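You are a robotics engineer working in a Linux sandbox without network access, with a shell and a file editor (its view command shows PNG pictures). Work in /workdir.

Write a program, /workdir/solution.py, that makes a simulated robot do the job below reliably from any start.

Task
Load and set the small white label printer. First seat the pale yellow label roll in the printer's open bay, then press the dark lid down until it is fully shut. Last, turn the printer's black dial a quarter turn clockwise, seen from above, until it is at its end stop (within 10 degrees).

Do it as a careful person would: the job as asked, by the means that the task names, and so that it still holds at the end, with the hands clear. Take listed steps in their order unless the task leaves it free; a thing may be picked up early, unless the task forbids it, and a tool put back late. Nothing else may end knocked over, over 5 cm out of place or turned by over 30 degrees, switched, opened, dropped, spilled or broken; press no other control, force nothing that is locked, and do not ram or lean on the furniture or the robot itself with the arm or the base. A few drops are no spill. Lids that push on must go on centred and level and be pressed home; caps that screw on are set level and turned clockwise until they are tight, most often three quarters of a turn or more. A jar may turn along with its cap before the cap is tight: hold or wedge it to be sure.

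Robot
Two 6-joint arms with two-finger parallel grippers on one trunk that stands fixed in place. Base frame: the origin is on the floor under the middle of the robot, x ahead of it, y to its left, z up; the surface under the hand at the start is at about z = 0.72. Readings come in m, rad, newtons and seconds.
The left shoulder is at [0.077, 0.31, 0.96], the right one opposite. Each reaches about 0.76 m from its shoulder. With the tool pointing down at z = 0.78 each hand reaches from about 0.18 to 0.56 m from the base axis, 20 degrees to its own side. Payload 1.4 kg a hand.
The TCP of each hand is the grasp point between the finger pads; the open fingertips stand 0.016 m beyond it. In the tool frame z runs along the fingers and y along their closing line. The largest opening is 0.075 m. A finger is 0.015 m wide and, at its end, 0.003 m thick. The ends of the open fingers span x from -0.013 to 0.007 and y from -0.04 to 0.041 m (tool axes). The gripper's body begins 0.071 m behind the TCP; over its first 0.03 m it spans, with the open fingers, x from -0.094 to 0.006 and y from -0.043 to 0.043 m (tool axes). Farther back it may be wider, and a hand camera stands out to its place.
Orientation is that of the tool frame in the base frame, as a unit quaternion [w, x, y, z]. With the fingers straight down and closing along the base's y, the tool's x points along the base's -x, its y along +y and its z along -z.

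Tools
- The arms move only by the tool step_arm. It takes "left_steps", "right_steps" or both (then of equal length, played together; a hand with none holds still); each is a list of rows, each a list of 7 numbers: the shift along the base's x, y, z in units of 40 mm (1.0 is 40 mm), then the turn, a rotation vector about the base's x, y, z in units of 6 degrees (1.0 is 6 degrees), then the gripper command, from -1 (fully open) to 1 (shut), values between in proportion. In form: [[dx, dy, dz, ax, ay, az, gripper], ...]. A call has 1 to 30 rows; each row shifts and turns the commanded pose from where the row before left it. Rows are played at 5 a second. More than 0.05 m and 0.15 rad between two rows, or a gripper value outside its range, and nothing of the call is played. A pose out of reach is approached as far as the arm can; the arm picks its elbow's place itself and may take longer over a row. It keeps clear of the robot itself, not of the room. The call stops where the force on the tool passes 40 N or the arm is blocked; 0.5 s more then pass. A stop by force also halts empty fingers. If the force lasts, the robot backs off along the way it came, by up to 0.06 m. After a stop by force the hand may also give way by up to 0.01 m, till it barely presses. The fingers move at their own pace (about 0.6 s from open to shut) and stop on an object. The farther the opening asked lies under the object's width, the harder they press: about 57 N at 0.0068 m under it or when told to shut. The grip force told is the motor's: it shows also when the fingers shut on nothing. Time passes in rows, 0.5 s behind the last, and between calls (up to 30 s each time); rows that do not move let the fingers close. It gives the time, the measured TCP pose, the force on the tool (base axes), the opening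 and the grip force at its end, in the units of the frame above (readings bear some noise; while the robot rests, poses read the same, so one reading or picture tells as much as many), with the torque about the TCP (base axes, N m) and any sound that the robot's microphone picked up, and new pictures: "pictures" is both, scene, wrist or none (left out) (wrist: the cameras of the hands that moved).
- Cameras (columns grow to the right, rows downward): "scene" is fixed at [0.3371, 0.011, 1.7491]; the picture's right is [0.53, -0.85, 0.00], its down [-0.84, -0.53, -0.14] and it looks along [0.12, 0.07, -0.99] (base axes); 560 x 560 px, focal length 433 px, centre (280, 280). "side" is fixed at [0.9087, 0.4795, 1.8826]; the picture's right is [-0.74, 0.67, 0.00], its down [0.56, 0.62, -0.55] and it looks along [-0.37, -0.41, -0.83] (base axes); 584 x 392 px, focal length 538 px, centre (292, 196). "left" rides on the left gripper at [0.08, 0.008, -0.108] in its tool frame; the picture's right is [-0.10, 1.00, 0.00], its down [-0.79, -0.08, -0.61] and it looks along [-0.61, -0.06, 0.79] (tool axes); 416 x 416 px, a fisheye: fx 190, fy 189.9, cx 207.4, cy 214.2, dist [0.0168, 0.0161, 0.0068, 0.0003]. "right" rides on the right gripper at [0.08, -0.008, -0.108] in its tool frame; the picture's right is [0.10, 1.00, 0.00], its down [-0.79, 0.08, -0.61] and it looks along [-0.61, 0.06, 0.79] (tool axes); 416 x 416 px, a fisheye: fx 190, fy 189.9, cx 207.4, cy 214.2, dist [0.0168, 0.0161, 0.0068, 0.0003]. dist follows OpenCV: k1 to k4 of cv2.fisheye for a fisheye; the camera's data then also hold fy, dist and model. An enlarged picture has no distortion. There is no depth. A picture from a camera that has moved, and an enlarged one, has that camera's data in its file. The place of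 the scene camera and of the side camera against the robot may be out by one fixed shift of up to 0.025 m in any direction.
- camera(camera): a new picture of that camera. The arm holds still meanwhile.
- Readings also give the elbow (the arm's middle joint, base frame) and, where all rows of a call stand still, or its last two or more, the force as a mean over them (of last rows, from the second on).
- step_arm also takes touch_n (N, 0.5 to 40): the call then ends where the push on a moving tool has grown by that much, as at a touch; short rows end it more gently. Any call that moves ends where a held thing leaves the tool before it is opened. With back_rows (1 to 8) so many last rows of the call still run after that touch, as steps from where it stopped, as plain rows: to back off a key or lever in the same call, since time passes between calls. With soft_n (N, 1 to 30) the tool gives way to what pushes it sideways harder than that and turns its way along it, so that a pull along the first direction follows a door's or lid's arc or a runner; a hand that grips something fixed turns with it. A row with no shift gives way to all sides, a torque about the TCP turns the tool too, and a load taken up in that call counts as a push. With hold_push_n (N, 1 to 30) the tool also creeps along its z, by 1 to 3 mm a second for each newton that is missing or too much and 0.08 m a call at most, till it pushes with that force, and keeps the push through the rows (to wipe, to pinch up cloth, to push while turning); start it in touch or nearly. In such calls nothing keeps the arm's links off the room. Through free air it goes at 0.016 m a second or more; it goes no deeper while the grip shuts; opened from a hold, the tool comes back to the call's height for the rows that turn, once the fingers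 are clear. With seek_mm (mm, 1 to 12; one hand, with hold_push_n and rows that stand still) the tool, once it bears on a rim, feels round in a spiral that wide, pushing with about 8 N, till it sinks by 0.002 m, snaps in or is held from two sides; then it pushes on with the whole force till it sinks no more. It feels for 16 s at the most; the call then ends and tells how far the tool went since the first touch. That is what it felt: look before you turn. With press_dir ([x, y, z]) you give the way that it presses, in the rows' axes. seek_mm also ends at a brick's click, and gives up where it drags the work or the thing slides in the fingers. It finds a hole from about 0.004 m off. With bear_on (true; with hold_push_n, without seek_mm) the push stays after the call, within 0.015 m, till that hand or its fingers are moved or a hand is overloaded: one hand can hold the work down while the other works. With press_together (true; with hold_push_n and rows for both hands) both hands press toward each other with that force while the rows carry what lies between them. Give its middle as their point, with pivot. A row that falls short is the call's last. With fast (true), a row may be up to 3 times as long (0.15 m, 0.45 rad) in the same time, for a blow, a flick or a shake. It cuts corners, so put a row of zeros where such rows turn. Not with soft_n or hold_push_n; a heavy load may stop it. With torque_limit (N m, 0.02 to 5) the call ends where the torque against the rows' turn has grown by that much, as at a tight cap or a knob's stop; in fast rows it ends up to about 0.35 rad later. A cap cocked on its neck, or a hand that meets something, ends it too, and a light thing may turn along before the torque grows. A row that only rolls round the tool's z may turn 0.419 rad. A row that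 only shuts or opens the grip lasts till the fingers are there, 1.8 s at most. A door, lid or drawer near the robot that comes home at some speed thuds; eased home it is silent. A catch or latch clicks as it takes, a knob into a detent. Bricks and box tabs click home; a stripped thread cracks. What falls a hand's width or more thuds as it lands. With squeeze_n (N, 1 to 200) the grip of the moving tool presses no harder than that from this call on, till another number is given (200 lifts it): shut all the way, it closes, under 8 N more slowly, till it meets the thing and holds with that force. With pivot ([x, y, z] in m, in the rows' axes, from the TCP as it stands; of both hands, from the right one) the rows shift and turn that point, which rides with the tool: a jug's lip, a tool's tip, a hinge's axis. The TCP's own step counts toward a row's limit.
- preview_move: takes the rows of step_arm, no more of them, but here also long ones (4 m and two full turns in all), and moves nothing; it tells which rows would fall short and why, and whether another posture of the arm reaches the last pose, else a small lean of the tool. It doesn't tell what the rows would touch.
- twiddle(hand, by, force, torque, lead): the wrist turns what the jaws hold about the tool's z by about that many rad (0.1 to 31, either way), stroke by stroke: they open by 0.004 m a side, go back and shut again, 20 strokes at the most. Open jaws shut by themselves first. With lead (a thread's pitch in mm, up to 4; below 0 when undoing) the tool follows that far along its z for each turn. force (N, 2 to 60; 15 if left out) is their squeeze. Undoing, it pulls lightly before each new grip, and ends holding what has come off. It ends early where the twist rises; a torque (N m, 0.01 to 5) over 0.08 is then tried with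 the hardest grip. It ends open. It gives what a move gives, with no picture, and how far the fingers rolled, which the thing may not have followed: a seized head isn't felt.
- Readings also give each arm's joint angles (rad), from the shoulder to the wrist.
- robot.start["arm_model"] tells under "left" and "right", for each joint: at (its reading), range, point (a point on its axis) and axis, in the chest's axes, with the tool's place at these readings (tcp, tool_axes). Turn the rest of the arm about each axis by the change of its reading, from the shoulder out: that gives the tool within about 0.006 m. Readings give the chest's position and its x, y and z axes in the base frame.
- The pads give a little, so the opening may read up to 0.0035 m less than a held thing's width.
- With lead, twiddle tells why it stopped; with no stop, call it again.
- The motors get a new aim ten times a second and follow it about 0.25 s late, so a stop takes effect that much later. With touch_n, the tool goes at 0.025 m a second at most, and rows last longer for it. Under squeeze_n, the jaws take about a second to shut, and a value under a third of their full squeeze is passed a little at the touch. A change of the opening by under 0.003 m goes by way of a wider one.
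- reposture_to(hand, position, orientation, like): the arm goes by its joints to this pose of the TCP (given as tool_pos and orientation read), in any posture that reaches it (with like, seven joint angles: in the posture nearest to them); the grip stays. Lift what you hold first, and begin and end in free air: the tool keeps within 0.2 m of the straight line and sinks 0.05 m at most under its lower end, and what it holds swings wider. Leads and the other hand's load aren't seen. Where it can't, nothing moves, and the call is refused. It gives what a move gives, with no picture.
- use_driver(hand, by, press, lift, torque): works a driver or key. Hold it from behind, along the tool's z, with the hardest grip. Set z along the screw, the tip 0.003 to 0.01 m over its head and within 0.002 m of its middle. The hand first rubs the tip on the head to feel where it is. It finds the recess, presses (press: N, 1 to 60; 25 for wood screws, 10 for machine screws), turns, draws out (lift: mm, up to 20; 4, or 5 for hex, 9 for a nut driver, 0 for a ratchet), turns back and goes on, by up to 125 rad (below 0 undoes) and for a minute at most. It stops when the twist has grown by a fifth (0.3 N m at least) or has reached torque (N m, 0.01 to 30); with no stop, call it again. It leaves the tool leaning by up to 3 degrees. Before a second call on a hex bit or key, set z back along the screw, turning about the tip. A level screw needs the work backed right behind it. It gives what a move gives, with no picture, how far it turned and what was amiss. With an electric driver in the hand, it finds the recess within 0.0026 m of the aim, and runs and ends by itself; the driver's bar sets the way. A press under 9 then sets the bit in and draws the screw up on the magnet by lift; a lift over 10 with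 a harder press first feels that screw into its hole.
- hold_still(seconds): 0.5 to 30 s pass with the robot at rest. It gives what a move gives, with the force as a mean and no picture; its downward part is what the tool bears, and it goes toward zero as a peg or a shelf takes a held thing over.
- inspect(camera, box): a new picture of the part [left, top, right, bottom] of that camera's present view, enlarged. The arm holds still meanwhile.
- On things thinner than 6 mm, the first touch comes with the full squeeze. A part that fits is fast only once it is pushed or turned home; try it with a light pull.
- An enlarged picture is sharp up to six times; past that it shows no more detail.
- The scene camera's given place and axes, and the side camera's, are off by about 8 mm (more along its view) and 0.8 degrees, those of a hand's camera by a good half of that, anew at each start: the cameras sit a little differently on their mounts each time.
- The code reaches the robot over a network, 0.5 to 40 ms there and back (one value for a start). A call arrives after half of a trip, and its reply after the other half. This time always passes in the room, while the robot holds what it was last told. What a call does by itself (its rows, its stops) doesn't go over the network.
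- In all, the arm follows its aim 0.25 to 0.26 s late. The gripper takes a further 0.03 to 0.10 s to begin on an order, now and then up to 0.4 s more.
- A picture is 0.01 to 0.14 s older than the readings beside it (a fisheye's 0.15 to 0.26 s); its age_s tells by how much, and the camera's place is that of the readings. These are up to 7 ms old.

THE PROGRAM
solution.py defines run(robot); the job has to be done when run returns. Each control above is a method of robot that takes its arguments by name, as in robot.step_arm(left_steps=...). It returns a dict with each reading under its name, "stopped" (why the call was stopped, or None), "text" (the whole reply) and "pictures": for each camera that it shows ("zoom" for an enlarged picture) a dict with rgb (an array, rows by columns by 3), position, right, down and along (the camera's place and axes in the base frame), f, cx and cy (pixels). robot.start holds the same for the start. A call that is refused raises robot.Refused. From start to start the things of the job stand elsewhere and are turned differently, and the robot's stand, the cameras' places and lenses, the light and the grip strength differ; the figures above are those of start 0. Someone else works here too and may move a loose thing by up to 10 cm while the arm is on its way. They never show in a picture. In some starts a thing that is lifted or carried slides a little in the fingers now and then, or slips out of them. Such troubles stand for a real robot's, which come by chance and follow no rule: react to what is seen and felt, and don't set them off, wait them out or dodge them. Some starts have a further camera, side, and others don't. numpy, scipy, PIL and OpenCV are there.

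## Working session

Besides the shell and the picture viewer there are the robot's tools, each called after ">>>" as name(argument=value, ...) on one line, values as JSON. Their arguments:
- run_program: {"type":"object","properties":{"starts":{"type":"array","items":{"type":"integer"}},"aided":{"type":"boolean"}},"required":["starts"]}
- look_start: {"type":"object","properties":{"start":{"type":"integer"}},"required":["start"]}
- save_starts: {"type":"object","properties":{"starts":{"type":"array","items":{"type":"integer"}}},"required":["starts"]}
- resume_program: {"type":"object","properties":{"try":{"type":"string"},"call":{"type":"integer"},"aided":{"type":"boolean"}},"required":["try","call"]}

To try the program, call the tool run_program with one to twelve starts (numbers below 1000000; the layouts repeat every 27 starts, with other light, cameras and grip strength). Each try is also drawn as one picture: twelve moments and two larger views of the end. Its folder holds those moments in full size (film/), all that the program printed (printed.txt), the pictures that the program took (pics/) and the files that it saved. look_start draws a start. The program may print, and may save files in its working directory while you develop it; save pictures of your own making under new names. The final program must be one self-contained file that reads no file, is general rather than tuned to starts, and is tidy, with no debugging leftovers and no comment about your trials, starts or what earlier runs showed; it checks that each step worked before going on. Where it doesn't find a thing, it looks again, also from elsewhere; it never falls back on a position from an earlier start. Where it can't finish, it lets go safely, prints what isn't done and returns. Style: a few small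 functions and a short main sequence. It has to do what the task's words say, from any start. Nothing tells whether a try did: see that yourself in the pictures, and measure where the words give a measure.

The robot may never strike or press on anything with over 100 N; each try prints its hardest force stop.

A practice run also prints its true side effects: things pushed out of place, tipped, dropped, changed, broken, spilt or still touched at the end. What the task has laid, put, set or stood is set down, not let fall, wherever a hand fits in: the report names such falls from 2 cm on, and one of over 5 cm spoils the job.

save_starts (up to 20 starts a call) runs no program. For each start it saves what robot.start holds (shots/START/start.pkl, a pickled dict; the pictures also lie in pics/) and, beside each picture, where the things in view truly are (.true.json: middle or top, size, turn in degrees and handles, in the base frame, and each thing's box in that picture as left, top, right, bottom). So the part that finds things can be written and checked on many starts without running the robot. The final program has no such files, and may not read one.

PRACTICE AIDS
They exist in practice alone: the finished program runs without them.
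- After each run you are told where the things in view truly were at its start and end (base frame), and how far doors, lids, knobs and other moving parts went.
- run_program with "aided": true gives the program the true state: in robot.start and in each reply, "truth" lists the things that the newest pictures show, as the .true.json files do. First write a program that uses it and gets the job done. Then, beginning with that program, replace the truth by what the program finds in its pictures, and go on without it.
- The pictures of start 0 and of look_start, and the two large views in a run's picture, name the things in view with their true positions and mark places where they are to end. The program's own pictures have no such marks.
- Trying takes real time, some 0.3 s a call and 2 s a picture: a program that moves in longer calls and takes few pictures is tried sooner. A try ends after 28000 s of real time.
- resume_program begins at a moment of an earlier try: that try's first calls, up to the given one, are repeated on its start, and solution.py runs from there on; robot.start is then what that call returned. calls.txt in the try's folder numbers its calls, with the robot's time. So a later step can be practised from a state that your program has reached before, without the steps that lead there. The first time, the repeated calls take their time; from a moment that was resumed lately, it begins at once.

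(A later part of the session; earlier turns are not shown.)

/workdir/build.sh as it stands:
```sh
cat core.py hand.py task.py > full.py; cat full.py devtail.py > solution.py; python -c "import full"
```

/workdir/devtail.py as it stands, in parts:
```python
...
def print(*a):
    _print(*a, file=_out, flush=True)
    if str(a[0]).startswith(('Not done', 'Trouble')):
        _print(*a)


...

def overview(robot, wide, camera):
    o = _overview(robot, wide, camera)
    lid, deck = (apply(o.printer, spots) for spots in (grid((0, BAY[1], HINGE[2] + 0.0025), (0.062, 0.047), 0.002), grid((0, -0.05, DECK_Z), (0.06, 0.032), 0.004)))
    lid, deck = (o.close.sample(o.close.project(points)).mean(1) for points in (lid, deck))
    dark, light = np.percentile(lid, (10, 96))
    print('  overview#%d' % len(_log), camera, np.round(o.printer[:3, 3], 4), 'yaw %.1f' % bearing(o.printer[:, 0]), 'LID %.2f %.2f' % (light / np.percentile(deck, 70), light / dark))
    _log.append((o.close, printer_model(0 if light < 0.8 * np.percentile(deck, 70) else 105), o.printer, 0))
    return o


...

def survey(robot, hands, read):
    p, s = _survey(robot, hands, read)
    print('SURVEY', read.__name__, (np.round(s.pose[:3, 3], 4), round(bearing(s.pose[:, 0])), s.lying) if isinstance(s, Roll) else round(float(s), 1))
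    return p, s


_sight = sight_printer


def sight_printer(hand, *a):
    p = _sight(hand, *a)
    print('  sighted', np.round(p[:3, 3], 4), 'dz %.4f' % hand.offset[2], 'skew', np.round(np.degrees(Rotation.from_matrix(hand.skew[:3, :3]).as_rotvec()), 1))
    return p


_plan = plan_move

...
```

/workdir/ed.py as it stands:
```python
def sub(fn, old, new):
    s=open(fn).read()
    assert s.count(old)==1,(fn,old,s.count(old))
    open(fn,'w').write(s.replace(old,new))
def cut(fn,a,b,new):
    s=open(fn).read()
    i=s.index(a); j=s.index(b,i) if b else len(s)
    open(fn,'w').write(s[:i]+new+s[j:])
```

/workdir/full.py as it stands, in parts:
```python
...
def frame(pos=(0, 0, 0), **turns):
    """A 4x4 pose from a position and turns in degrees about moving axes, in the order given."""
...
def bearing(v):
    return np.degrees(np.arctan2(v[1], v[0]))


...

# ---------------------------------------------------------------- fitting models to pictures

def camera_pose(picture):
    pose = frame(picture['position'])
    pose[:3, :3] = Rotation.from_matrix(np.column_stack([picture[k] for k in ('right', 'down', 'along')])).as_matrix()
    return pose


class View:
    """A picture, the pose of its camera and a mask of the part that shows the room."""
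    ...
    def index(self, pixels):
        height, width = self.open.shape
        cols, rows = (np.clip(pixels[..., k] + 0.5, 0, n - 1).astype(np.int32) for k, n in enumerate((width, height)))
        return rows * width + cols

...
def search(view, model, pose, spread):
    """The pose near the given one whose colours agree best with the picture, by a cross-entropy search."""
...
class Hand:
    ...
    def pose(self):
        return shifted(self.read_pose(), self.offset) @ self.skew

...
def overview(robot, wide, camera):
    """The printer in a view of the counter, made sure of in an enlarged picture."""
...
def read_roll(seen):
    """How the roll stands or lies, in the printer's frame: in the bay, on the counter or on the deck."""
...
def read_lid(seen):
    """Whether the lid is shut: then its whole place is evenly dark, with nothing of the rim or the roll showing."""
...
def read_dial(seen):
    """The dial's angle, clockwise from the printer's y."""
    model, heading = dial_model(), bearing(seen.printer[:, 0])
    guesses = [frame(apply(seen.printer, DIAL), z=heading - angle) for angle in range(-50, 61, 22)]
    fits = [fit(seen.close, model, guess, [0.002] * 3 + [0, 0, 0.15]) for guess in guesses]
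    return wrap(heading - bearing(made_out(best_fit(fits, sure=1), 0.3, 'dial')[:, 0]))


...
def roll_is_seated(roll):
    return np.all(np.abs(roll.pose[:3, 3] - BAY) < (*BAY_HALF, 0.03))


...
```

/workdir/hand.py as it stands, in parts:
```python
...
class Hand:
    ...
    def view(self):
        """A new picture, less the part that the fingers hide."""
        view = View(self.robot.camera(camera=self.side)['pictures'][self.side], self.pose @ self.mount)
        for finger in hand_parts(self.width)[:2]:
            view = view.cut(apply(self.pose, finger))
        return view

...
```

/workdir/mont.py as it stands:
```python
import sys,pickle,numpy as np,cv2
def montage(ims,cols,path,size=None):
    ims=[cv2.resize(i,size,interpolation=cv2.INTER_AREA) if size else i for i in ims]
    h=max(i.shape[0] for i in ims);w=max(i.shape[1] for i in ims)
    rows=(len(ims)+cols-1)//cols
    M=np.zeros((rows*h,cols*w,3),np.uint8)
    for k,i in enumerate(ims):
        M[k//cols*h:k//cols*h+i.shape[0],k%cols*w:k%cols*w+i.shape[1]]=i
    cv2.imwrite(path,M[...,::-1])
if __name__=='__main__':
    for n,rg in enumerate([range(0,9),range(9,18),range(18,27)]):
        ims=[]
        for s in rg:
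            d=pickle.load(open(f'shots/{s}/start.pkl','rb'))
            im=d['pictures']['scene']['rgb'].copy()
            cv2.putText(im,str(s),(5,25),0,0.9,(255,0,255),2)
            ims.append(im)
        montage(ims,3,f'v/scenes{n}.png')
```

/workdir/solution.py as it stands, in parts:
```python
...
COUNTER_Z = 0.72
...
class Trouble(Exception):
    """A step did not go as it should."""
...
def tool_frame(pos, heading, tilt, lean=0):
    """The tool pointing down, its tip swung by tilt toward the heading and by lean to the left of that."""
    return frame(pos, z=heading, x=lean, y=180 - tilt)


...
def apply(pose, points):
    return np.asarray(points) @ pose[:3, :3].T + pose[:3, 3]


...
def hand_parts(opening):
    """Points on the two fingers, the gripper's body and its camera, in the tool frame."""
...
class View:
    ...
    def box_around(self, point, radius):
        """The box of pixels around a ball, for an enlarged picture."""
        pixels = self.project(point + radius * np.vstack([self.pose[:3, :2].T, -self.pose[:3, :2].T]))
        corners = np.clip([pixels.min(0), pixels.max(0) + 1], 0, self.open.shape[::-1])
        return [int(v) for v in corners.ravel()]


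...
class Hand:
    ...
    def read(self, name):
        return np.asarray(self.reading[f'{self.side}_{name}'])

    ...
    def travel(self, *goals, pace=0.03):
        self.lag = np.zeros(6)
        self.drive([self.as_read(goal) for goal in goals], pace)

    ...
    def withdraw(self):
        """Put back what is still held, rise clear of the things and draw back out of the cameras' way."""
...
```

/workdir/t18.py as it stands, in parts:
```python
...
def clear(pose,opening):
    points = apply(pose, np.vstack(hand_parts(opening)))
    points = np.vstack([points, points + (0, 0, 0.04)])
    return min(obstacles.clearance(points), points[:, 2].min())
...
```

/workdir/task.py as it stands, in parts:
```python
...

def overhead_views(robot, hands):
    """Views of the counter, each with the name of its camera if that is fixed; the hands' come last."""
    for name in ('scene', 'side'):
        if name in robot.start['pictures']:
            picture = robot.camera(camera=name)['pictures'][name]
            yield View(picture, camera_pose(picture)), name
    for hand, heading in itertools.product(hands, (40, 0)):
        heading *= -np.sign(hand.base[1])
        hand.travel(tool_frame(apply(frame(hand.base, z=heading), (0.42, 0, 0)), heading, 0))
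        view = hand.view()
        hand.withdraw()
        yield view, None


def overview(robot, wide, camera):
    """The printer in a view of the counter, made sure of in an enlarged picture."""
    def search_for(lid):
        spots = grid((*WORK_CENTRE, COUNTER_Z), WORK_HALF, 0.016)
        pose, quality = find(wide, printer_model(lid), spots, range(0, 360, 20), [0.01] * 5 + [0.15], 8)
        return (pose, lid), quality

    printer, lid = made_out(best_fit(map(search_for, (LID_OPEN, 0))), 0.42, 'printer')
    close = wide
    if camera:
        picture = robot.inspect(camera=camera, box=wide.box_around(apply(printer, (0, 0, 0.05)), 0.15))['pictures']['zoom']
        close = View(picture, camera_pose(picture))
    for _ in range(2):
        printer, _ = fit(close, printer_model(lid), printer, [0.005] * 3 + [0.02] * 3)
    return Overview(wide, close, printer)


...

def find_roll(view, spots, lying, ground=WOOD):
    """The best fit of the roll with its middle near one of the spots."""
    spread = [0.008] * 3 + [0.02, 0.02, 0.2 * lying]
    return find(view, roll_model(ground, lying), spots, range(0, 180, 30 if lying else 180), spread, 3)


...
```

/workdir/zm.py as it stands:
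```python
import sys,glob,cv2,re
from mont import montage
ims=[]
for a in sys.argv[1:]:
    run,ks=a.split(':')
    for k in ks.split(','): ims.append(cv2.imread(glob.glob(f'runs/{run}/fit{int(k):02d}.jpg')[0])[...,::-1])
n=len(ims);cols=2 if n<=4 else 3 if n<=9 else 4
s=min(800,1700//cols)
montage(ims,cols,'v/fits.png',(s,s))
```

```bash
cd /workdir; cat > t22.py <<'EOF'
import numpy as np
L=[l.strip() for f in ('a0.txt','a1.txt') for l in open(f)]
print(len(L),[l for l in L if 'FAIL' in l])
for cam in ('scene','side'):
    R=[l.split('|') for l in L if '|' in l and l.split('|')[1]==cam]
    P=[eval(r[6]) for r in R];Q=[eval(r[8]) for r in R]
    print(cam,'true printer q',np.percentile([max(p[:-2]) for p in P],(0,2,10,50)),'fits',np.bincount([len(p)-2 for p in P]))
    print(' roll q',np.percentile([max(q) for q in Q],(0,2,10,50)),'junk',np.percentile([max(q[:-1]) for q in Q],(50,90,100)))
    for r in R:
        e=np.array(eval(r[2]));d=np.array(eval(r[3]))
        if np.abs(e[:3]).max()>45 or np.abs(e[3:]).max()>3 or np.abs(d).max()>10 or r[4]=='True' or len(eval(r[6]))>5 or max(eval(r[8]))<0.55: print('  ','|'.join(r))
EOF
python t22.py
```

```text
200 []
scene true printer q [0.61   0.6396 0.66   0.72  ] fits [  0 100]
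 roll q [0.67   0.6898 0.71   0.75  ] junk [0.02 0.06 0.21]
   13|scene|[30, 1, 14, 3, -5, 2]|[2, 1, 0]|False|P|[0.69, 0.71, 0.73]|R|[0.01, -0.01, 0.69]|7.6
side true printer q [0.56   0.5798 0.629  0.7   ] fits [ 0 90  4  0  0  2  1  0  0  0  0  0  0  0  0  0  3]
 roll q [0.59   0.6198 0.669  0.72  ] junk [0.02 0.12 0.19]
   120|side|[-17, 0, 8, -1, 2, 0]|[-9, -2, 0]|False|P|[0.56, 0.48, 0.21, 0.2, 0.25, 0.19, 0.23, 0.14, 0.44, 0.28, 0.18, 0.27, 0.19, 0.48, 0.12, 0.2, 0.59, 0.58]|R|[0.02, 0.17, -0.01, 0.68]|24.1
   154|side|[-7, 17, 2, 0, 0, 0]|[-5, 5, 0]|False|P|[0.23, 0.26, 0.23, 0.26, 0.26, 0.66, 0.68, 0.68]|R|[0.13, 0.11, 0.06, 0.71]|12.4
   1|side|[-6, 1, 1, -1, 1, 0]|[-6, 4, 0]|False|P|[0.46, 0.26, 0.25, 0.23, 0.68, 0.66, 0.67]|R|[0.06, -0.02, 0.7]|10.6
   105|side|[-30, -12, 2, 0, 1, 0]|[-7, 1, 0]|False|P|[0.57, 0.22, 0.22, 0.22, 0.21, 0.18, 0.22, 0.18, 0.53, 0.53, 0.19, 0.25, 0.16, 0.42, 0.18, 0.22, 0.59, 0.6]|R|[0.07, 0.06, 0.02, 0.64]|20.1
   127|side|[-8, -4, 9, -1, 0, 0]|[-4, 0, 0]|False|P|[0.17, 0.31, 0.2, 0.22, 0.67, 0.67, 0.67]|R|[-0.0, -0.05, 0.02, 0.71]|11.6
   131|side|[-16, -17, 8, -1, 1, 0]|[-11, 2, 0]|False|P|[0.58, 0.26, 0.24, 0.39, 0.18, 0.21, 0.18, 0.24, 0.43, 0.3, 0.25, 0.24, 0.2, 0.18, 0.24, 0.17, 0.61, 0.61]|R|[-0.02, 0.04, -0.03, 0.66]|23.8
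```

```bash
cd /workdir; export OMP_NUM_THREADS=1 OPENBLAS_NUM_THREADS=1; cat runs/015_start20/pics/005_zoom.json; echo; cat > t23.py <<'EOF'
import sys,glob,json,re,os,time
import full
from full import *
from PIL import Image
def pic(fn):
    d=json.load(open(fn[:-4]+'.json'));d['rgb']=np.array(Image.open(fn).convert('RGB'));return d
class Rb:
    def inspect(s,**k): return {'pictures':{'zoom':s.z}}
log=[]
_f=full.find
def f(*a):
    p,q=_f(*a);log.append(round(float(q),2));return p,q
full.find=f
for run in sys.argv[1:]:
    T=[(l.split()[1],eval(l[l.index('['):])) for l in open(f'runs/{run}/log.txt') if re.match(r'\s+TRUE (scene|side)',l)]
    W=[f for f in sorted(glob.glob(f'runs/{run}/pics/*.png')) if re.search(r'_(scene|side)',f) and '000_' not in f]
    last=None
    for fn,(cam,tr) in zip(W,T):
        n=int(os.path.basename(fn)[:3]);z=f'runs/{run}/pics/{n+1:03d}_zoom.png'
        tr={t[0]:t[1:] for t in tr}
        if not os.path.exists(z) or (cam,tr)==last: continue
        last=(cam,tr)
        r=Rb();r.z=pic(z);w=pic(fn);log.clear()
        try:
            o=overview(r,View(w,camera_pose(w)),cam)
            lid=read_lid(o)
            if lid: res='dial %.1f'%read_dial(o)
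            else:
                ro=read_roll(o);P=frame((*o.printer[:2,3],.72),z=bearing(o.printer[:,0]));res='%s %s seated %s'%(np.round(ro.pose[:3,3],3),ro.lying,roll_is_seated(ro))
            print(run,n,cam,'lid',lid,res,log,'| true',tr.get('l lid'),tr.get(' dial'),tr.get(' roll',[0])[0],flush=True)
        except Trouble as e: print(run,n,cam,'FAIL',e,log,tr,flush=True)
EOF
(python t23.py 015_start4 015_start12 015_start29 > a0.txt & python t23.py 015_start20 015_start11; wait; cat a0.txt)
```

```text
{"position": [0.6179, 0.0606, 1.6908], "right": [0.2536, 0.9673, 0.0], "down": [0.931, -0.2441, -0.2713], "along": [-0.2625, 0.0688, -0.9625], "f": 1845.8, "cx": 847.6, "cy": -287.6, "age_s": 0.039}
015_start20 4 scene FAIL the lid is not in full view [0.71] {' roll': ([0.616, 0.223, 0.742], -86.0, 0), 'l lid': (105.0,), ' dial': (-30.0,)}
015_start20 64 side lid False [-0.003  0.036  0.034] False seated True [0.72, 0.48] | true (105.0,) (-30.0,) [0.538, -0.041, 0.754]
015_start11 4 scene lid False [-0.214 -0.188  0.022] False seated False [0.78, 0.01, 0.7] | true (105.0,) (-30.0,) [0.564, 0.233, 0.742]
015_start11 41 scene lid False [0.001 0.04  0.034] False seated True [0.75, 0.73] | true (105.0,) (-30.0,) [0.578, -0.079, 0.754]
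015_start11 61 scene lid True dial -28.6 [0.2, 0.78] | true (-0.0,) (-30.0,) [0.578, -0.079, 0.754]
015_start11 90 scene lid True dial 58.2 [0.19, 0.78] | true (-0.0,) (56.9,) [0.578, -0.079, 0.754]
015_start4 4 scene lid False [-0.196 -0.168  0.022] False seated False [0.75, -0.0, 0.77] | true (105.0,) (-30.0,) [0.567, 0.134, 0.742]
015_start4 37 scene lid False [-0.001 -0.163  0.022] False seated False [0.75, -0.0, 0.73] | true (105.0,) (-30.0,) [0.433, -0.007, 0.742]
015_start4 67 scene lid False [0.    0.038 0.034] False seated True [0.73, 0.76] | true (105.0,) (-30.0,) [0.571, -0.147, 0.754]
015_start4 84 scene lid True dial -28.1 [0.2, 0.75] | true (-0.0,) (-30.0,) [0.571, -0.147, 0.754]
015_start4 113 scene lid True dial 58.2 [0.2, 0.75] | true (-0.0,) (58.1,) [0.571, -0.147, 0.754]
015_start12 4 scene lid False [-0.221 -0.191  0.022] False seated False [0.74, 0.01, 0.73] | true (105.0,) (-30.0,) [0.567, 0.236, 0.742]
015_start12 36 scene lid False [-0.005  0.032  0.034] False seated True [0.73, 0.74] | true (105.0,) (-30.0,) [0.572, -0.076, 0.754]
015_start12 56 scene lid True dial -34.0 [0.2, 0.73] | true (-0.0,) (-30.0,) [0.572, -0.076, 0.754]
015_start12 88 scene lid True dial 59.8 [0.2, 0.73] | true (-0.0,) (60.0,) [0.572, -0.076, 0.754]
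015_start29 4 scene lid False [-0.216 -0.042  0.022] False seated False [0.73, 0.0, 0.78] | true (105.0,) (-30.0,) [0.705, 0.166, 0.742]
015_start29 41 scene lid False [0.    0.033 0.034] False seated True [0.71, 0.75] | true (105.0,) (-30.0,) [0.606, -0.04, 0.754]
015_start29 60 scene lid True dial -32.6 [0.17, 0.75] | true (-0.0,) (-30.0,) [0.606, -0.04, 0.754]
015_start29 91 scene lid True dial 57.6 [0.17, 0.74] | true (-0.0,) (57.6,) [0.606, -0.04, 0.754]
```

```bash
cd /workdir; python - <<'EOF'
from ed import *
cut('task.py','def overhead_views','def overview','''def overhead_views(robot, hands):
    """Views of the counter with the names of their cameras: the fixed ones, then each hand's from two places."""
    for name in ('scene', 'side'):
        if name in robot.start['pictures']:
            picture = robot.camera(camera=name)['pictures'][name]
            yield View(picture, camera_pose(picture)), name
    for hand in hands:
        for heading in -np.sign(hand.base[1]) * np.array([40, 10]):
            hand.travel(tool_frame(apply(frame(hand.base, z=heading), (0.34, 0, 0.04)), heading, 0))
            yield hand.view(), hand.side
        hand.withdraw()


''')
cut('task.py','    close = wide\n','    for _ in range(2)','''    picture = robot.inspect(camera=camera, box=wide.box_around(apply(printer, (0, 0, 0.05)), 0.15))['pictures']['zoom']
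    close = View(picture, wide.pose @ np.linalg.inv(camera_pose(wide.camera)) @ camera_pose(picture))
''')
cut('task.py','def survey','def find_roll','''def survey(robot, hands, read):
    """The printer's pose on the counter and what read tells of it, from the first view that shows both."""
    for view, camera in overhead_views(robot, hands):
        try:
            seen = overview(robot, view, camera)
            state = read(seen)
        except (Trouble, robot.Refused) as unclear:
            print(f'From the {camera} camera: {unclear}')
            continue
        for hand in hands:
            hand.withdraw()
        return frame((*seen.printer[:2, 3], COUNTER_Z), z=bearing(seen.printer[:, 0])), state
    raise Trouble('no camera gives a clear view')


''')
sub('devtail.py',"('Not done', 'Trouble')","('Not done', 'Trouble', 'From')")
EOF
sh build.sh; cat >> solution.py <<'EOF'


_ov = overhead_views


def overhead_views(robot, hands):
    return ((v, n) for v, n in _ov(robot, hands) if n not in ('scene', 'side'))
EOF
```

```text
(no output)
```

>>> run_program(starts=[20,36], aided=true)

```text
start 20: the program ran to its end; ended at 345 s after 140 calls; force stops 0; side effects: none; picture: runs/019_start20/film.png
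truly, at the start (base frame, m): label roll middle [0.616, 0.223, 0.742], turned -86.0 degrees; label roll bay top [0.536, -0.041, 0.732], turned -135.0 degrees; label roll lid middle [0.58, -0.085, 0.855], turned to 105.0 degrees (shut 0.0, open 105.0); price dial middle [0.49, 0.04, 0.777], turned to -30.0 degrees (shut -60.0, open 60.0); parcel middle [0.417, -0.233, 0.755], turned -138.0 degrees; print key middle [0.443, -0.002, 0.777], slid to -0.0 (shut 0.0, open 0.002); marker pen middle [0.288, -0.323, 0.729], turned -60.0 degrees; price label printer middle [0.51, -0.015, 0.759], turned -135.0 degrees; pen pot middle [0.369, -0.409, 0.769], turned -135.0 degrees; price label printer plug middle [0.594, -0.155, 0.741], turned -135.0 degrees; empty tape core middle [0.509, -0.368, 0.73], turned -135.0 degrees; memo block middle [0.571, -0.317, 0.731], turned -138.0 degrees; memo block middle [0.635, -0.253, 0.731], turned -131.0 degrees
truly, at the end (base frame, m): label roll lid middle [0.532, -0.039, 0.801], turned to -0.0 degrees (shut 0.0, open 105.0); price dial middle [0.492, 0.042, 0.777], turned to 60.0 degrees (shut -60.0, open 60.0); marker pen middle [0.288, -0.323, 0.729], turned -60.0 degrees; pen pot middle [0.369, -0.409, 0.769], turned -135.0 degrees; parcel middle [0.417, -0.233, 0.755], turned -138.0 degrees; empty tape core middle [0.509, -0.368, 0.73], turned -135.0 degrees; embossing lever middle [0.521, -0.507, 0.797], turned to -30.0 degrees (shut -30.0, open 0.0); till zero key middle [0.284, -0.68, 0.823], slid to -0.0 (shut 0.0, open 0.002); till one key middle [0.306, -0.702, 0.823], slid to -0.0 (shut 0.0, open 0.002); embossing press middle [0.511, -0.497, 0.743], turned -135.0 degrees; memo block middle [0.571, -0.317, 0.731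], turned -138.0 degrees; till cash key middle [0.242, -0.723, 0.823], slid to -0.0 (shut 0.0, open 0.002); till two key middle [0.286, -0.723, 0.823], slid to -0.0 (shut 0.0, open 0.002); till four key middle [0.328, -0.724, 0.823], slid to -0.0 (shut 0.0, open 0.002); print key middle [0.444, 0.002, 0.777], slid to -0.0 (shut 0.0, open 0.002)
truly, parts that move: label roll lid turns from 0 (shut) to 105 (open) degrees: 105 at the start, -0 to 105 on the way, -0 at the end; price dial turns from -60 (shut) to 60 (open) degrees: -30 at the start, -30 to 60 on the way, 60 at the end; print key slides from 0 (shut) to 2 (open) mm: -0 at the start, -0 to -0 on the way, -0 at the end; embossing lever turns from -30 (shut) to 0 (open) degrees: -30 at the start, -30 to -30 on the way, -30 at the end; till cash key slides from 0 (shut) to 2 (open) mm: -0 at the start, -0 to -0 on the way, -0 at the end; till zero key slides from 0 (shut) to 2 (open) mm: -0 at the start, -0 to -0 on the way, -0 at the end; till one key slides from 0 (shut) to 2 (open) mm: -0 at the start, -0 to -0 on the way, -0 at the end; spray bottle trigger turns from 0 (shut) to 20 (open) degrees: -0 at the start, -0 to -0 on the way, -0 at the end

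start 36: the program ran to its end; ended at 712 s after 110 calls; force stops 0; side effects: none; picture: runs/019_start36/film.png
truly, at the start (base frame, m): label roll middle [0.527, 0.053, 0.742], turned -159.0 degrees; label roll bay top [0.607, -0.112, 0.732], turned -135.0 degrees; label roll lid middle [0.651, -0.156, 0.855], turned to 105.0 degrees (shut 0.0, open 105.0); price dial middle [0.561, -0.03, 0.777], turned to -30.0 degrees (shut -60.0, open 60.0); print key middle [0.514, -0.073, 0.777], slid to -0.0 (shut 0.0, open 0.002); parcel middle [0.488, -0.304, 0.755], turned -138.0 degrees; marker pen middle [0.359, -0.394, 0.729], turned -60.0 degrees; price label printer middle [0.581, -0.086, 0.759], turned -135.0 degrees; pen pot middle [0.44, -0.479, 0.769], turned -135.0 degrees; price label printer cord middle [0.645, -0.18, 0.751]
truly, at the end (base frame, m): label roll middle [0.527, 0.053, 0.742], turned -159.0 degrees; label roll bay top [0.607, -0.112, 0.732], turned -135.0 degrees; label roll lid middle [0.651, -0.156, 0.855], turned to 105.0 degrees (shut 0.0, open 105.0); price dial middle [0.561, -0.03, 0.777], turned to -30.0 degrees (shut -60.0, open 60.0); marker pen middle [0.359, -0.394, 0.729], turned -60.0 degrees; pen pot middle [0.44, -0.479, 0.769], turned -135.0 degrees; parcel middle [0.488, -0.304, 0.755], turned -138.0 degrees; print key middle [0.514, -0.073, 0.777], slid to -0.0 (shut 0.0, open 0.002); empty tape core middle [0.58, -0.438, 0.73], turned -135.0 degrees
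truly, parts that move: label roll lid turns from 0 (shut) to 105 (open) degrees: 105 at the start, 105 to 105 on the way, 105 at the end; price dial turns from -60 (shut) to 60 (open) degrees: -30 at the start, -30 to -30 on the way, -30 at the end; print key slides from 0 (shut) to 2 (open) mm: -0 at the start, -0 to -0 on the way, -0 at the end
From the left camera: the roll cannot be made out
From the left camera: the printer cannot be made out
Trouble: neither hand can get at the roll
From the left camera: the roll cannot be made out
From the left camera: the printer cannot be made out
Trouble: neither hand can get at the roll
From the left camera: the roll cannot be made out
From the left camera: the printer cannot be made out
Trouble: neither hand can get at the roll
From the left camera: the roll cannot be made out
From the left camera: the printer cannot be made out
Trouble: neither hand can get at the roll
From the left camera: the roll cannot be made out
From the left camera: the printer cannot be made out
Trouble: neither hand can get at the roll
From the left camera: the roll cannot be made out
From the left camera: the printer cannot be made out
Trouble: neither hand can get at the roll
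From the left camera: the roll cannot be made out
From the left camera: the printer cannot be made out
Trouble: neither hand can get at the roll
From the left camera: the roll cannot be made out
From the left camera: the printer cannot be made out
Trouble: neither hand can get at the roll
From the left camera: the roll cannot be made out
From the left camera: the printer cannot be made out
Not done: seating the roll, shutting the lid, turning the dial.
```

```bash
cd /workdir; grep -v '^   mv\|plan\|TRUE' runs/019_start36/log.txt | cut -c1-130 | head -24; python zm.py 019_start36:0,1,8,10,11,12; grep -v 'plan\|TRUE\|find\|held' runs/019_start20/log.txt | cut -c1-190 | awk '/read_roll/{n++} n>=2' | grep -v 'overview' | head -75 | tail -62
```

```text
  find#0 printer q 0.60 [ 0.5721 -0.0788  0.7223] yaw -134.7 nh 18 f 190 cpu 8.5
  overview#1 left [ 0.5795 -0.0854  0.713 ] yaw -135.3 LID 0.88 2.92
  find#2 roll q 0.07 [ 0.6311 -0.08    0.748 ] yaw 0.0 nh 1 f 645 cpu 1.5
  find#3 roll q 0.27 [ 0.6178 -0.3447  0.7407] yaw -0.0 nh 1 f 190 cpu 1.9
  find#4 roll q 0.06 [ 0.5251 -0.0063  0.7794] yaw -0.0 nh 1 f 645 cpu 1.4
  find#5 roll q 0.06 [ 0.6394 -0.1029  0.7613] yaw 96.7 nh 6 f 645 cpu 1.5
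  find#6 roll q 0.30 [ 0.544  -0.2509  0.7512] yaw 40.1 nh 6 f 190 cpu 3.0
  find#7 roll q 0.10 [ 0.5546 -0.0474  0.788 ] yaw 118.0 nh 6 f 645 cpu 1.5
From the left camera: the roll cannot be made out
  find#8 printer q 0.24 [ 0.6619 -0.5008  0.7326] yaw 103.9 nh 18 f 190 cpu 10.7
  find#9 printer q 0.33 [ 0.7465 -0.4766  0.7262] yaw 25.6 nh 18 f 190 cpu 8.8
From the left camera: the printer cannot be made out
  find#10 printer q 0.54 [0.8349 0.3148 0.704 ] yaw 133.4 nh 18 f 190 cpu 8.2
  find#11 printer q 0.40 [0.8326 0.3114 0.7093] yaw 132.5 nh 18 f 190 cpu 9.2
  overview#12 right [0.8354 0.3203 0.7032] yaw 133.0 LID 1.03 1.70
  find#13 roll q 0.06 [0.8174 0.299  0.7381] yaw 0.0 nh 1 f 930 cpu 0.9
  find#14 roll q 0.72 [0.5216 0.0513 0.7286] yaw 0.0 nh 1 f 190 cpu 0.8
SURVEY read_roll (array([0.0177, 0.413 , 0.0225]), -133, False)
Trouble: neither hand can get at the roll
  find#15 printer q 0.66 [ 0.5739 -0.0798  0.7215] yaw -135.0 nh 18 f 190 cpu 6.5
  overview#16 left [ 0.5807 -0.0866  0.7137] yaw -135.3 LID 0.84 2.65
  find#17 roll q 0.09 [ 0.6314 -0.0799  0.7493] yaw 0.0 nh 1 f 645 cpu 1.0
  find#18 roll q 0.30 [ 0.6183 -0.3472  0.7429] yaw -0.0 nh 1 f 190 cpu 1.8
  find#19 roll q 0.06 [ 0.5239 -0.0044  0.783 ] yaw 0.0 nh 1 f 645 cpu 1.2
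   mv r t 111.6 [ 0.2506 -0.3289  1.0173] err [ 0.6  1.1 -2.7] [0.2 0.3 0. ] lag [0 0 0 0 0 0] F [-1.1  0.3 -2. ] M [ 0.   -0.02 -0.02] w 0.0 41.8 slack 0.145  
   mv l t 114.4 [0.3191 0.0812 0.9998] err [-1.5 -0.3 -0.3] [-0.5 -0.4  0.3] lag [0 0 0 0 0 0] F [-2.7  3.5 -2.5] M [-0.03 -0.07  0.01] w 0.0618 0.1 slack 0.064  
   mv l t 130.4 [0.2544 0.3298 1.0204] err [ 4.4 -0.2  0.4] [ 0.4 -0.3 -0. ] lag [0 0 0 0 0 0] F [2.2 0.6 0.9] M [ 0.03 -0.02  0.02] w 0.0618 0.0 slack 0.146  
SURVEY read_lid 0.0
   mv r t 133.4 [ 0.462  -0.1494  0.9392] err [-2.8 -5.6 -0.8] [-0.2  0.4 -0.7] lag [0 0 0 0 0 0] F [-5.  -2.5 -0.8] M [-0.05  0.   -0.1 ] w 0.0 41.7 slack 0.101  
  sighted [ 0.5093 -0.0154  0.72  ] dz -0.0017 skew [-1.1  1.5 -0.3]
   mv r t 136.1 [ 0.5505 -0.1528  0.958 ] err [-0.2 -0.1  1.8] [ 0.  -0.7 -0.1] lag [0 0 0 0 0 0] F [-7.8 -1.3 -2.2] M [-0.03 -0.06 -0.03] w 0.0 42.1 slack 0.034  
   mv r t 137.6 [ 0.5713 -0.1469  0.8934] err [ 0.5 -0.3  7.2] [ 0.1 -0.9 -0. ] lag [0 0 0 0 0 0] F [-1.   1.   1.2] M [-0.02  0.02 -0.04] w 0.0 42.0 slack 0.042  
   mv r t 138.7 [ 0.5695 -0.1471  0.883 ] err [-1.3 -0.5 -3.2] [-0.1  0.4 -0.1] lag [ 0  0 -6  0  1  0] F [-6.1 -2.5 -0.3] M [-0.01 -0.06 -0.01] w 0.0 42.1 slack 0.042  
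   mv r t 143.9 [ 0.4836 -0.0541  0.8441] err [ 0.4 -1.   1.7] [ 0.3 -0.3  0.4] lag [0 0 0 0 0 0] F [2.  1.  0.5] M [-0.03  0.09  0.05] w 0.0 42.7 slack 0.098  
   mv r t 145.0 [ 0.4822 -0.0507  0.8376] err [ 1.7 -0.5  7.8] [ 0.6 -0.8  0.3] lag [0 0 0 0 0 0] F [-0.2 -0.2  2.1] M [0.   0.03 0.09] w 0.0 41.7 slack 0.102  
   mv r t 146.2 [ 0.4783 -0.0513  0.8259] err [-2.2 -1.1 -3.9] [-0.4  0.3  0.2] lag [-1  0 -6  0  1  0] F [-2.8 -3.1 -0.2] M [ 0.   -0.02  0.06] w 0.0 42.3 slack 0.102  
   mv r t 147.9 [ 0.4803 -0.0504  0.8189] err [-0.2 -0.2 11.1] [-0.3  0.2  0.2] lag [-1  0 -6  0  1  0] F [ 0.1 -0.1  7.4] M [-0.04  0.13  0.06] w 0.0 42.2 slack 0.102  
   mv r t 150.0 [ 0.4928 -0.0435  0.8794] err [ -4.7  -3.6 -16. ] [-1.1  1.7 -0.2] lag [-1  0 -6  0  1  0] F [ 1.  -1.  -2.6] M [0.02 0.01 0.04] w 0.0 41.9 slack 0.106  
   mv r t 153.7 [ 0.2497 -0.3307  1.0163] err [-0.3 -0.7 -3.7] [0.3 0.5 0.2] lag [0 0 0 0 0 0] F [ 0.   0.8 -1.5] M [ 0.02 -0.04 -0.01] w 0.0 41.6 slack 0.150  
   mv l t 156.5 [0.3214 0.0806 1.002 ] err [ 0.8 -0.9  1.9] [-0.3 -0.2  0.3] lag [0 0 0 0 0 0] F [-2.6  4.3 -1.2] M [-0.05  0.03  0.04] w 0.0618 0.1 slack 0.061  
   mv l t 171.4 [0.2541 0.3296 1.0173] err [ 4.1 -0.4 -2.7] [ 0.4 -0.2  0. ] lag [0 0 0 0 0 0] F [ 4.5 -0.1  2.9] M [ 0.12 -0.06  0.07] w 0.0618 0.0 slack 0.149  
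SURVEY read_lid 0.0
   mv r t 174.4 [ 0.4597 -0.1472  0.9393] err [-2.8 -5.4 -0.7] [-0.   0.2 -0.6] lag [0 0 0 0 0 0] F [-1.5 -1.  -0.6] M [-0.03  0.06 -0.02] w 0.0 41.8 slack 0.113  
  sighted [ 0.5062 -0.015   0.72  ] dz -0.0026 skew [-1.6  2.1 -0.1]
   mv r t 178.3 [ 0.5509 -0.1509  0.9587] err [-2.2 -0.2  2.5] [-0.1 -0.3 -0.3] lag [0 0 0 0 0 0] F [-7.8 -1.3 -1.7] M [ 0.   -0.02 -0.1 ] w 0.0 42.1 slack 0.033  
   mv r t 179.8 [ 0.5663 -0.1464  0.893 ] err [-1.1 -0.1  6.8] [ 0.1 -0.7 -0.2] lag [0 0 0 0 0 0] F [-2.   0.1  1.3] M [-0.03  0.05 -0.04] w 0.0 42.3 slack 0.049  
   mv r t 181.0 [ 0.5662 -0.1465  0.885 ] err [-1.2 -0.2 -1.2] [-0.2 -0.1  0. ] lag [ 1  0 -5  0  1  0] F [-2.9 -0.4 -0.2] M [-0.06  0.   -0.09] w 0.0 41.7 slack 0.049  
   mv r t 186.3 [ 0.4815 -0.0549  0.8479] err [ 1.5 -2.4  5.5] [ 0.4 -0.2  0.3] lag [0 0 0 0 0 0] F [1.4 0.4 1.4] M [-0.01  0.05  0.07] w 0.0 42.1 slack 0.101  
   mv r t 187.5 [ 0.4785 -0.0523  0.8369] err [ 1.1 -2.6  7.1] [ 0.6 -0.3  0.3] lag [0 0 0 0 0 0] F [ 0.8 -0.5  1.8] M [-0.01  0.08  0.05] w 0.0 41.4 slack 0.106  
   mv r t 188.6 [ 0.4773 -0.0498  0.8301] err [-0.1 -0.1  0.3] [-0.1 -0.3  0.1] lag [-1  2 -6  0  0  0] F [-0.1 -0.2  1.9] M [0.   0.06 0.06] w 0.0 41.8 slack 0.106  
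   mv r t 190.3 [ 0.4785 -0.0487  0.8182] err [ 1.1  1.  10.4] [-0.  -0.5  0.1] lag [-1  2 -6  0  0  0] F [ 0.2 -0.9  7.1] M [-0.04  0.17  0.08] w 0.0 42.1 slack 0.109  
   mv r t 192.6 [ 0.4913 -0.0414  0.8801] err [ -2.8  -2.2 -15.9] [-1.1  1.3 -0. ] lag [-1  2 -6  0  0  0] F [ 4.1  1.3 -1.7] M [-0.02  0.02  0.02] w 0.0 41.6 slack 0.111  
   mv r t 196.3 [ 0.2486 -0.3319  1.0162] err [-1.4 -1.9 -3.8] [0.2 0.6 0. ] lag [0 0 0 0 0 0] F [-0.1  1.4 -1. ] M [ 0.02 -0.07 -0.04] w 0.0 42.1 slack 0.151  
   mv l t 199.1 [0.3199 0.0821 1.0006] err [-0.7  0.6  0.5] [-0.5 -0.3  0.4] lag [0 0 0 0 0 0] F [-3.8  3.6 -3. ] M [-0.07 -0.02  0.05] w 0.0618 0.1 slack 0.063  
   mv l t 214.9 [0.2531 0.3307 1.0192] err [ 3.1  0.7 -0.8] [ 0.4 -0.4 -0.2] lag [0 0 0 0 0 0] F [2.6 0.5 2. ] M [ 0.07 -0.03  0.04] w 0.0618 0.1 slack 0.148  
SURVEY read_lid 0.0
   mv r t 217.8 [ 0.4564 -0.1453  0.9412] err [-4.7 -5.1  1.2] [ 0.1  0.1 -0.6] lag [0 0 0 0 0 0] F [-4.7 -2.  -1.3] M [ 0.    0.05 -0.06] w 0.0 42.3 slack 0.116  
  sighted [ 0.5074 -0.0159  0.72  ] dz -0.0011 skew [-1.1  1.8 -0.5]
   mv r t 221.6 [ 0.5486 -0.1516  0.9597] err [-3.2  0.7  3.5] [ 0.1 -0.7 -0.2] lag [0 0 0 0 0 0] F [-6.5 -1.3 -2.5] M [-0.04 -0.05 -0.02] w 0.0 41.7 slack 0.036  
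   mv r t 223.1 [ 0.5669 -0.1464  0.8949] err [-2.1  0.7  8.7] [ 0.3 -0.9 -0.3] lag [0 0 0 0 0 0] F [0.5 0.8 0.7] M [-0.04  0.02 -0.07] w 0.0 41.7 slack 0.047  
   mv r t 224.3 [ 0.5664 -0.1486  0.8828] err [-2.6 -1.5 -3.4] [-0.2  0.3  0. ] lag [ 2 -1 -7  0  1  0] F [-6.6 -1.  -0.4] M [ 0.    0.   -0.06] w 0.0 42.0 slack 0.047  
   mv r t 229.6 [ 0.4821 -0.0549  0.8482] err [ 0.8 -1.4  5.8] [ 0.4 -0.3  0.2] lag [0 0 0 0 0 0] F [1.7 0.4 1. ] M [-0.04  0.03  0.05] w 0.0 42.2 slack 0.100  
   mv r t 230.8 [ 0.4797 -0.0516  0.836 ] err [ 1.  -0.9  6.2] [ 0.4 -0.5  0.3] lag [0 0 0 0 0 0] F [ 0.2 -0.6  1.7] M [0.   0.03 0.03] w 0.0 42.3 slack 0.105  
   mv r t 231.9 [ 0.4785 -0.0516  0.8303] err [-0.2 -0.9  0.5] [ 0.  -0.2 -0.1] lag [-1  1 -5  0  0  0] F [-2.  -2.3  0.6] M [0.01 0.01 0.01] w 0.0 41.8 slack 0.105  
   mv r t 233.6 [ 0.4802 -0.051   0.8193] err [ 1.5 -0.3 11.5] [ 0.2 -0.3 -0. ] lag [-1  1 -5  0  0  0] F [-0.9 -1.   6.6] M [-0.05  0.12 -0.01] w 0.0 42.0 slack 0.107  
   mv r t 235.9 [ 0.4915 -0.0425  0.8813] err [ -4.1  -2.2 -14.5] [-1.1  1.4  0.1] lag [-1  1 -5  0  0  0] F [ 0.8  0.  -3. ] M [ 0.02 -0.01 -0.01] w 0.0 41.8 slack 0.109  
   mv r t 239.7 [ 0.249  -0.3299  1.0172] err [-1.   0.1 -2.8] [0.4 0.5 0. ] lag [0 0 0 0 0 0] F [-1.2  1.8 -1.8] M [ 0.01 -0.07 -0.04] w 0.0 41.5 slack 0.151  
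   mv l t 242.4 [0.3213 0.0819 1.0019] err [0.7 0.4 1.8] [-0.4 -0.2  0.3] lag [0 0 0 0 0 0] F [-3.   3.6 -1.6] M [-0.06 -0.02  0.01] w 0.0618 0.0 slack 0.061  
   mv l t 258.1 [0.253  0.3297 1.0194] err [ 3.  -0.3 -0.6] [ 0.3 -0.  -0.1] lag [0 0 0 0 0 0] F [ 2.8 -0.1  1.8] M [ 0.07 -0.04  0.07] w 0.0618 0.0 slack 0.147  
SURVEY read_lid 1.0
   mv l t 260.9 [0.3206 0.0827 1.0005] err [0.  1.2 0.4] [-0.5 -0.4  0.3] lag [0 0 0 0 0 0] F [-3.2  2.9 -1.8] M [-0.06  0.    0.02] w 0.0618 0.1 slack 0.064  
  dials [(-107.9, 0.45), (-108.5, 0.45), (-109.1, 0.45), (-110.0, 0.43), (-177.1, 0.2), (151.4, 0.18)]
   mv l t 282.4 [0.2526 0.3299 1.0193] err [ 2.6 -0.1 -0.7] [ 0.3 -0.3 -0. ] lag [0 0 0 0 0 0] F [ 1.3 -2.3  1.4] M [ 0.07 -0.05  0.05] w 0.0618 0.1 slack 0.148  
SURVEY read_dial -27.9
   mv l t 286.1 [0.4781 0.0272 0.8728] err [0.  2.9 3.3] [-0.2  0.4 -0. ] lag [0 0 0 0 0 0] F [-4.5  5.4  0.1] M [ 0.    0.06 -0.02] w 0.0317 0.0 slack 0.076  
  sighted [ 0.5094 -0.0222  0.72  ] dz -0.0011 skew [0.4 1.8 0.1]
   mv l t 290.1 [0.4884 0.0352 0.8317] err [ 0.7 -0.1  3. ] [-0.  -0.9 -0.1] lag [0 0 0 0 0 0] F [-4.7  2.1  0.2] M [ 0.   -0.06  0.06] w 0.0317 0.1 slack 0.068  
  sighted [ 0.5112 -0.0193  0.72  ] dz 0.0004 skew [-0.5  2.1  0.3]
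   mv l t 292.3 [0.4918 0.0355 0.8066] err [ 2.3 -2.7  7.8] [-0.3 -0.7 -0.1] lag [0 0 0 0 0 0] F [0.2 0.3 1.3] M [0.06 0.01 0.03] w 0.0317 0.1 slack 0.074  
   mv l t 293.4 [0.49   0.0376 0.7996] err [ 0.5 -0.6  0.8] [-0.  -0.4  0.1] lag [-2  2 -6  0  1  0] F [-1.3  0.5  1.7] M [0.02 0.03 0.02] w 0.0317 0.1 slack 0.076  
   mv l t 295.5 [0.4896 0.038  0.7991] err [ 0.1 -0.2  0.3] [ 0.  -0.3  0.1] lag [-2  2 -6  0  1  0] F [-4.2  2.8  1. ] M [ 0.06 -0.09  0.02] w 0.0078 0.4 slack 0.076  
   mv l t 297.0 [0.4901 0.038  0.7991] err [ 0.3 -0.9  0.3] [-0.1 -0.2  0.2] lag [-2  2 -6  0  1  0] F [ 0.7 -1.2  2.5] M [ 0.03 -0.04  0.05] w 0.0079 1.2 slack 0.076  
   mv l t 298.5 [0.4907 0.038  0.7991] err [ 0.4 -1.5  0.3] [-0.2 -0.3  0.4] lag [-2  2 -6  0  1  0] F [-5.   2.5  1.6] M [ 0.01 -0.05  0.06] w 0.0079 1.2 slack 0.075  
   mv l t 300.0 [0.4912 0.038  0.7991] err [ 0.4 -2.   0.3] [-0.5 -0.5  0.3] lag [-2  2 -6  0  1  0] F [-5.6  2.7  0.7] M [-0.01 -0.11  0.09] w 0.0079 0.8 slack 0.072  
   mv l t 302.1 [0.4919 0.0378 0.7993] err [ 0.4 -2.5  0.5] [-0.6 -0.3  0. ] lag [-2  2 -6  0  1  0] F [-2.2  0.3  1.2] M [-0.07 -0.02  0.04] w 0.0078 0.0 slack 0.065  
   mv l t 303.6 [0.4918 0.039  0.7989] err [-0.4 -1.5  0.1] [-0.6 -0.4  0.2] lag [-2  2 -6  0  1  0] F [-6.5  2.4  0.3] M [ 0.05 -0.06  0.05] w 0.0078 0.6 slack 0.059  
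```

View /workdir/v/fits.png

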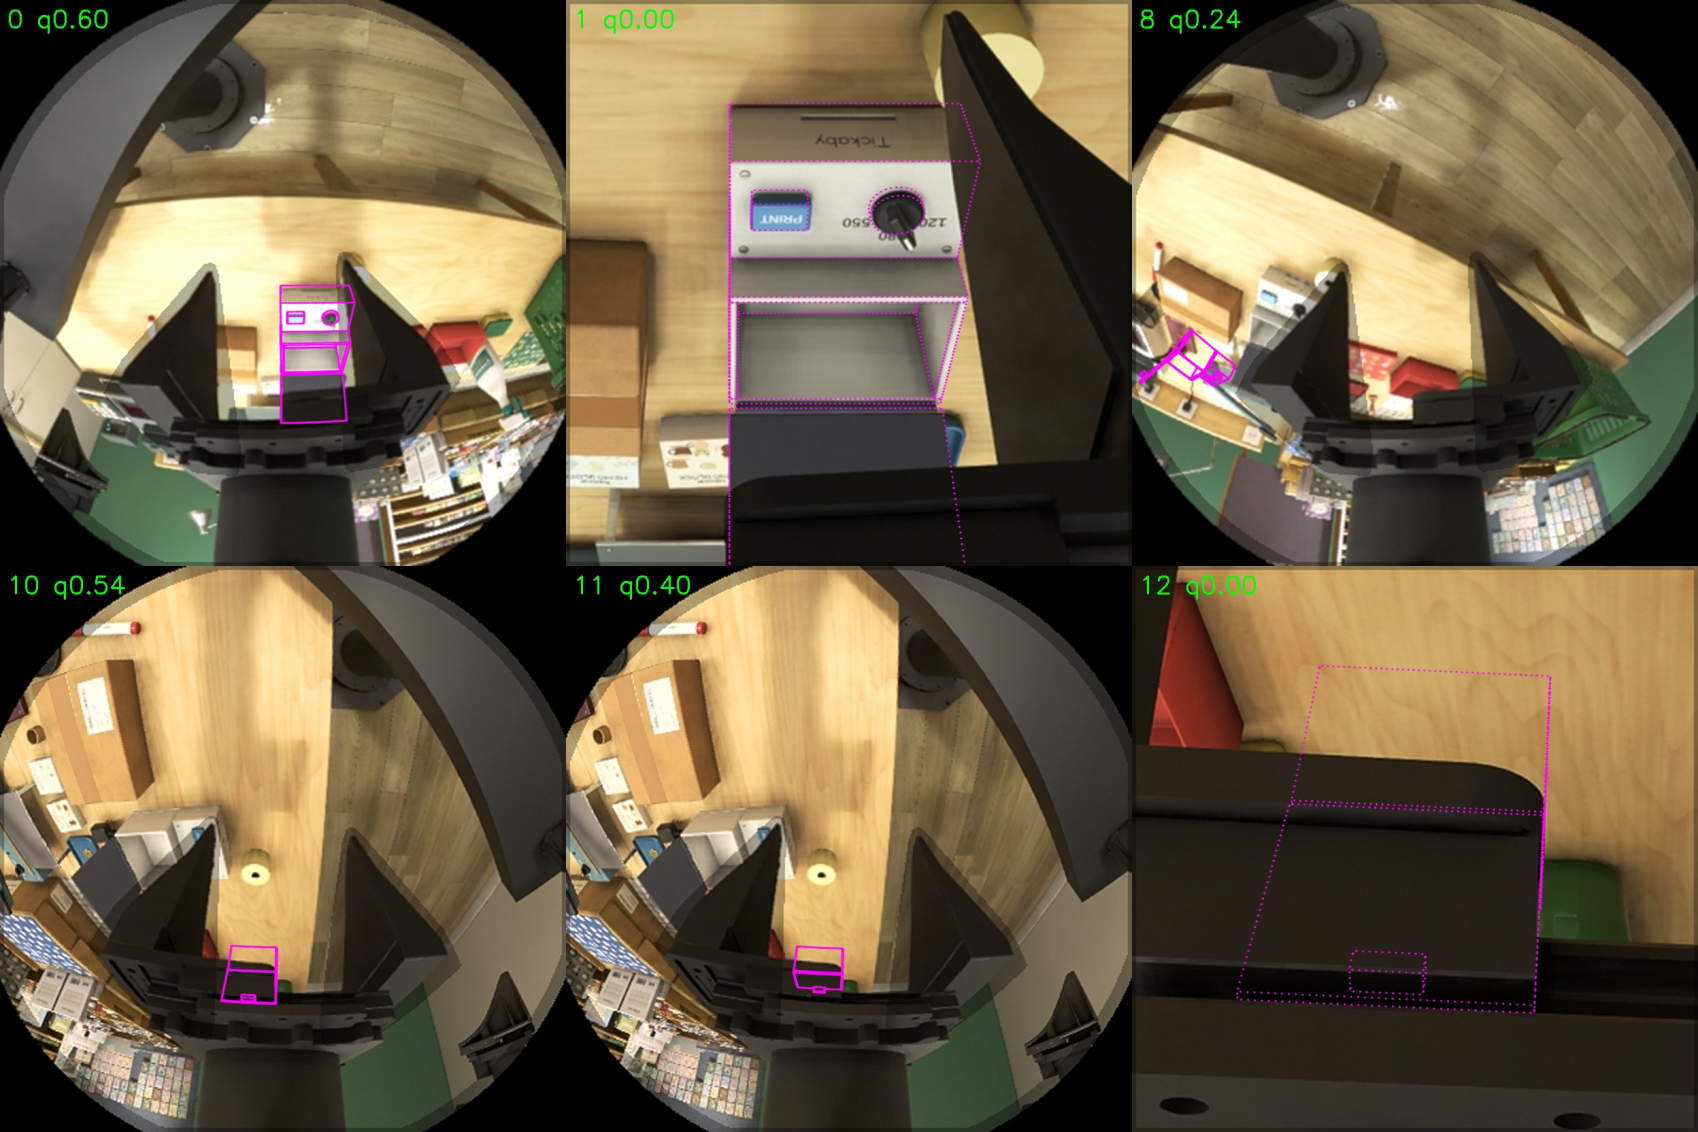

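```bash
cd /workdir; python - <<'EOF'
from ed import *
sub('task.py',"(0.34, 0, 0.04)), heading, 0))","(0.5, 0, 0.04)), heading, 35))")
sub('task.py',"np.array([40, 10])","np.array([35, 10])")
sub('hand.py','''        """A new picture, less the part that the fingers hide."""''','''        """A new picture, less the part that the fingers and the gripper's body hide."""''')
sub('hand.py','''        for finger in hand_parts(self.width)[:2]:
            view = view.cut(apply(self.pose, finger))''','''        for part in hand_parts(self.width)[:3]:
            view = view.cut(apply(self.pose, part))''')
EOF
sh build.sh; cat > nofixed.py <<'EOF'


_ov = overhead_views


def overhead_views(robot, hands):
    return ((v, n) for v, n in _ov(robot, hands) if n not in ('scene', 'side'))
EOF
cat nofixed.py >> solution.py
```

```text
(no output)
```

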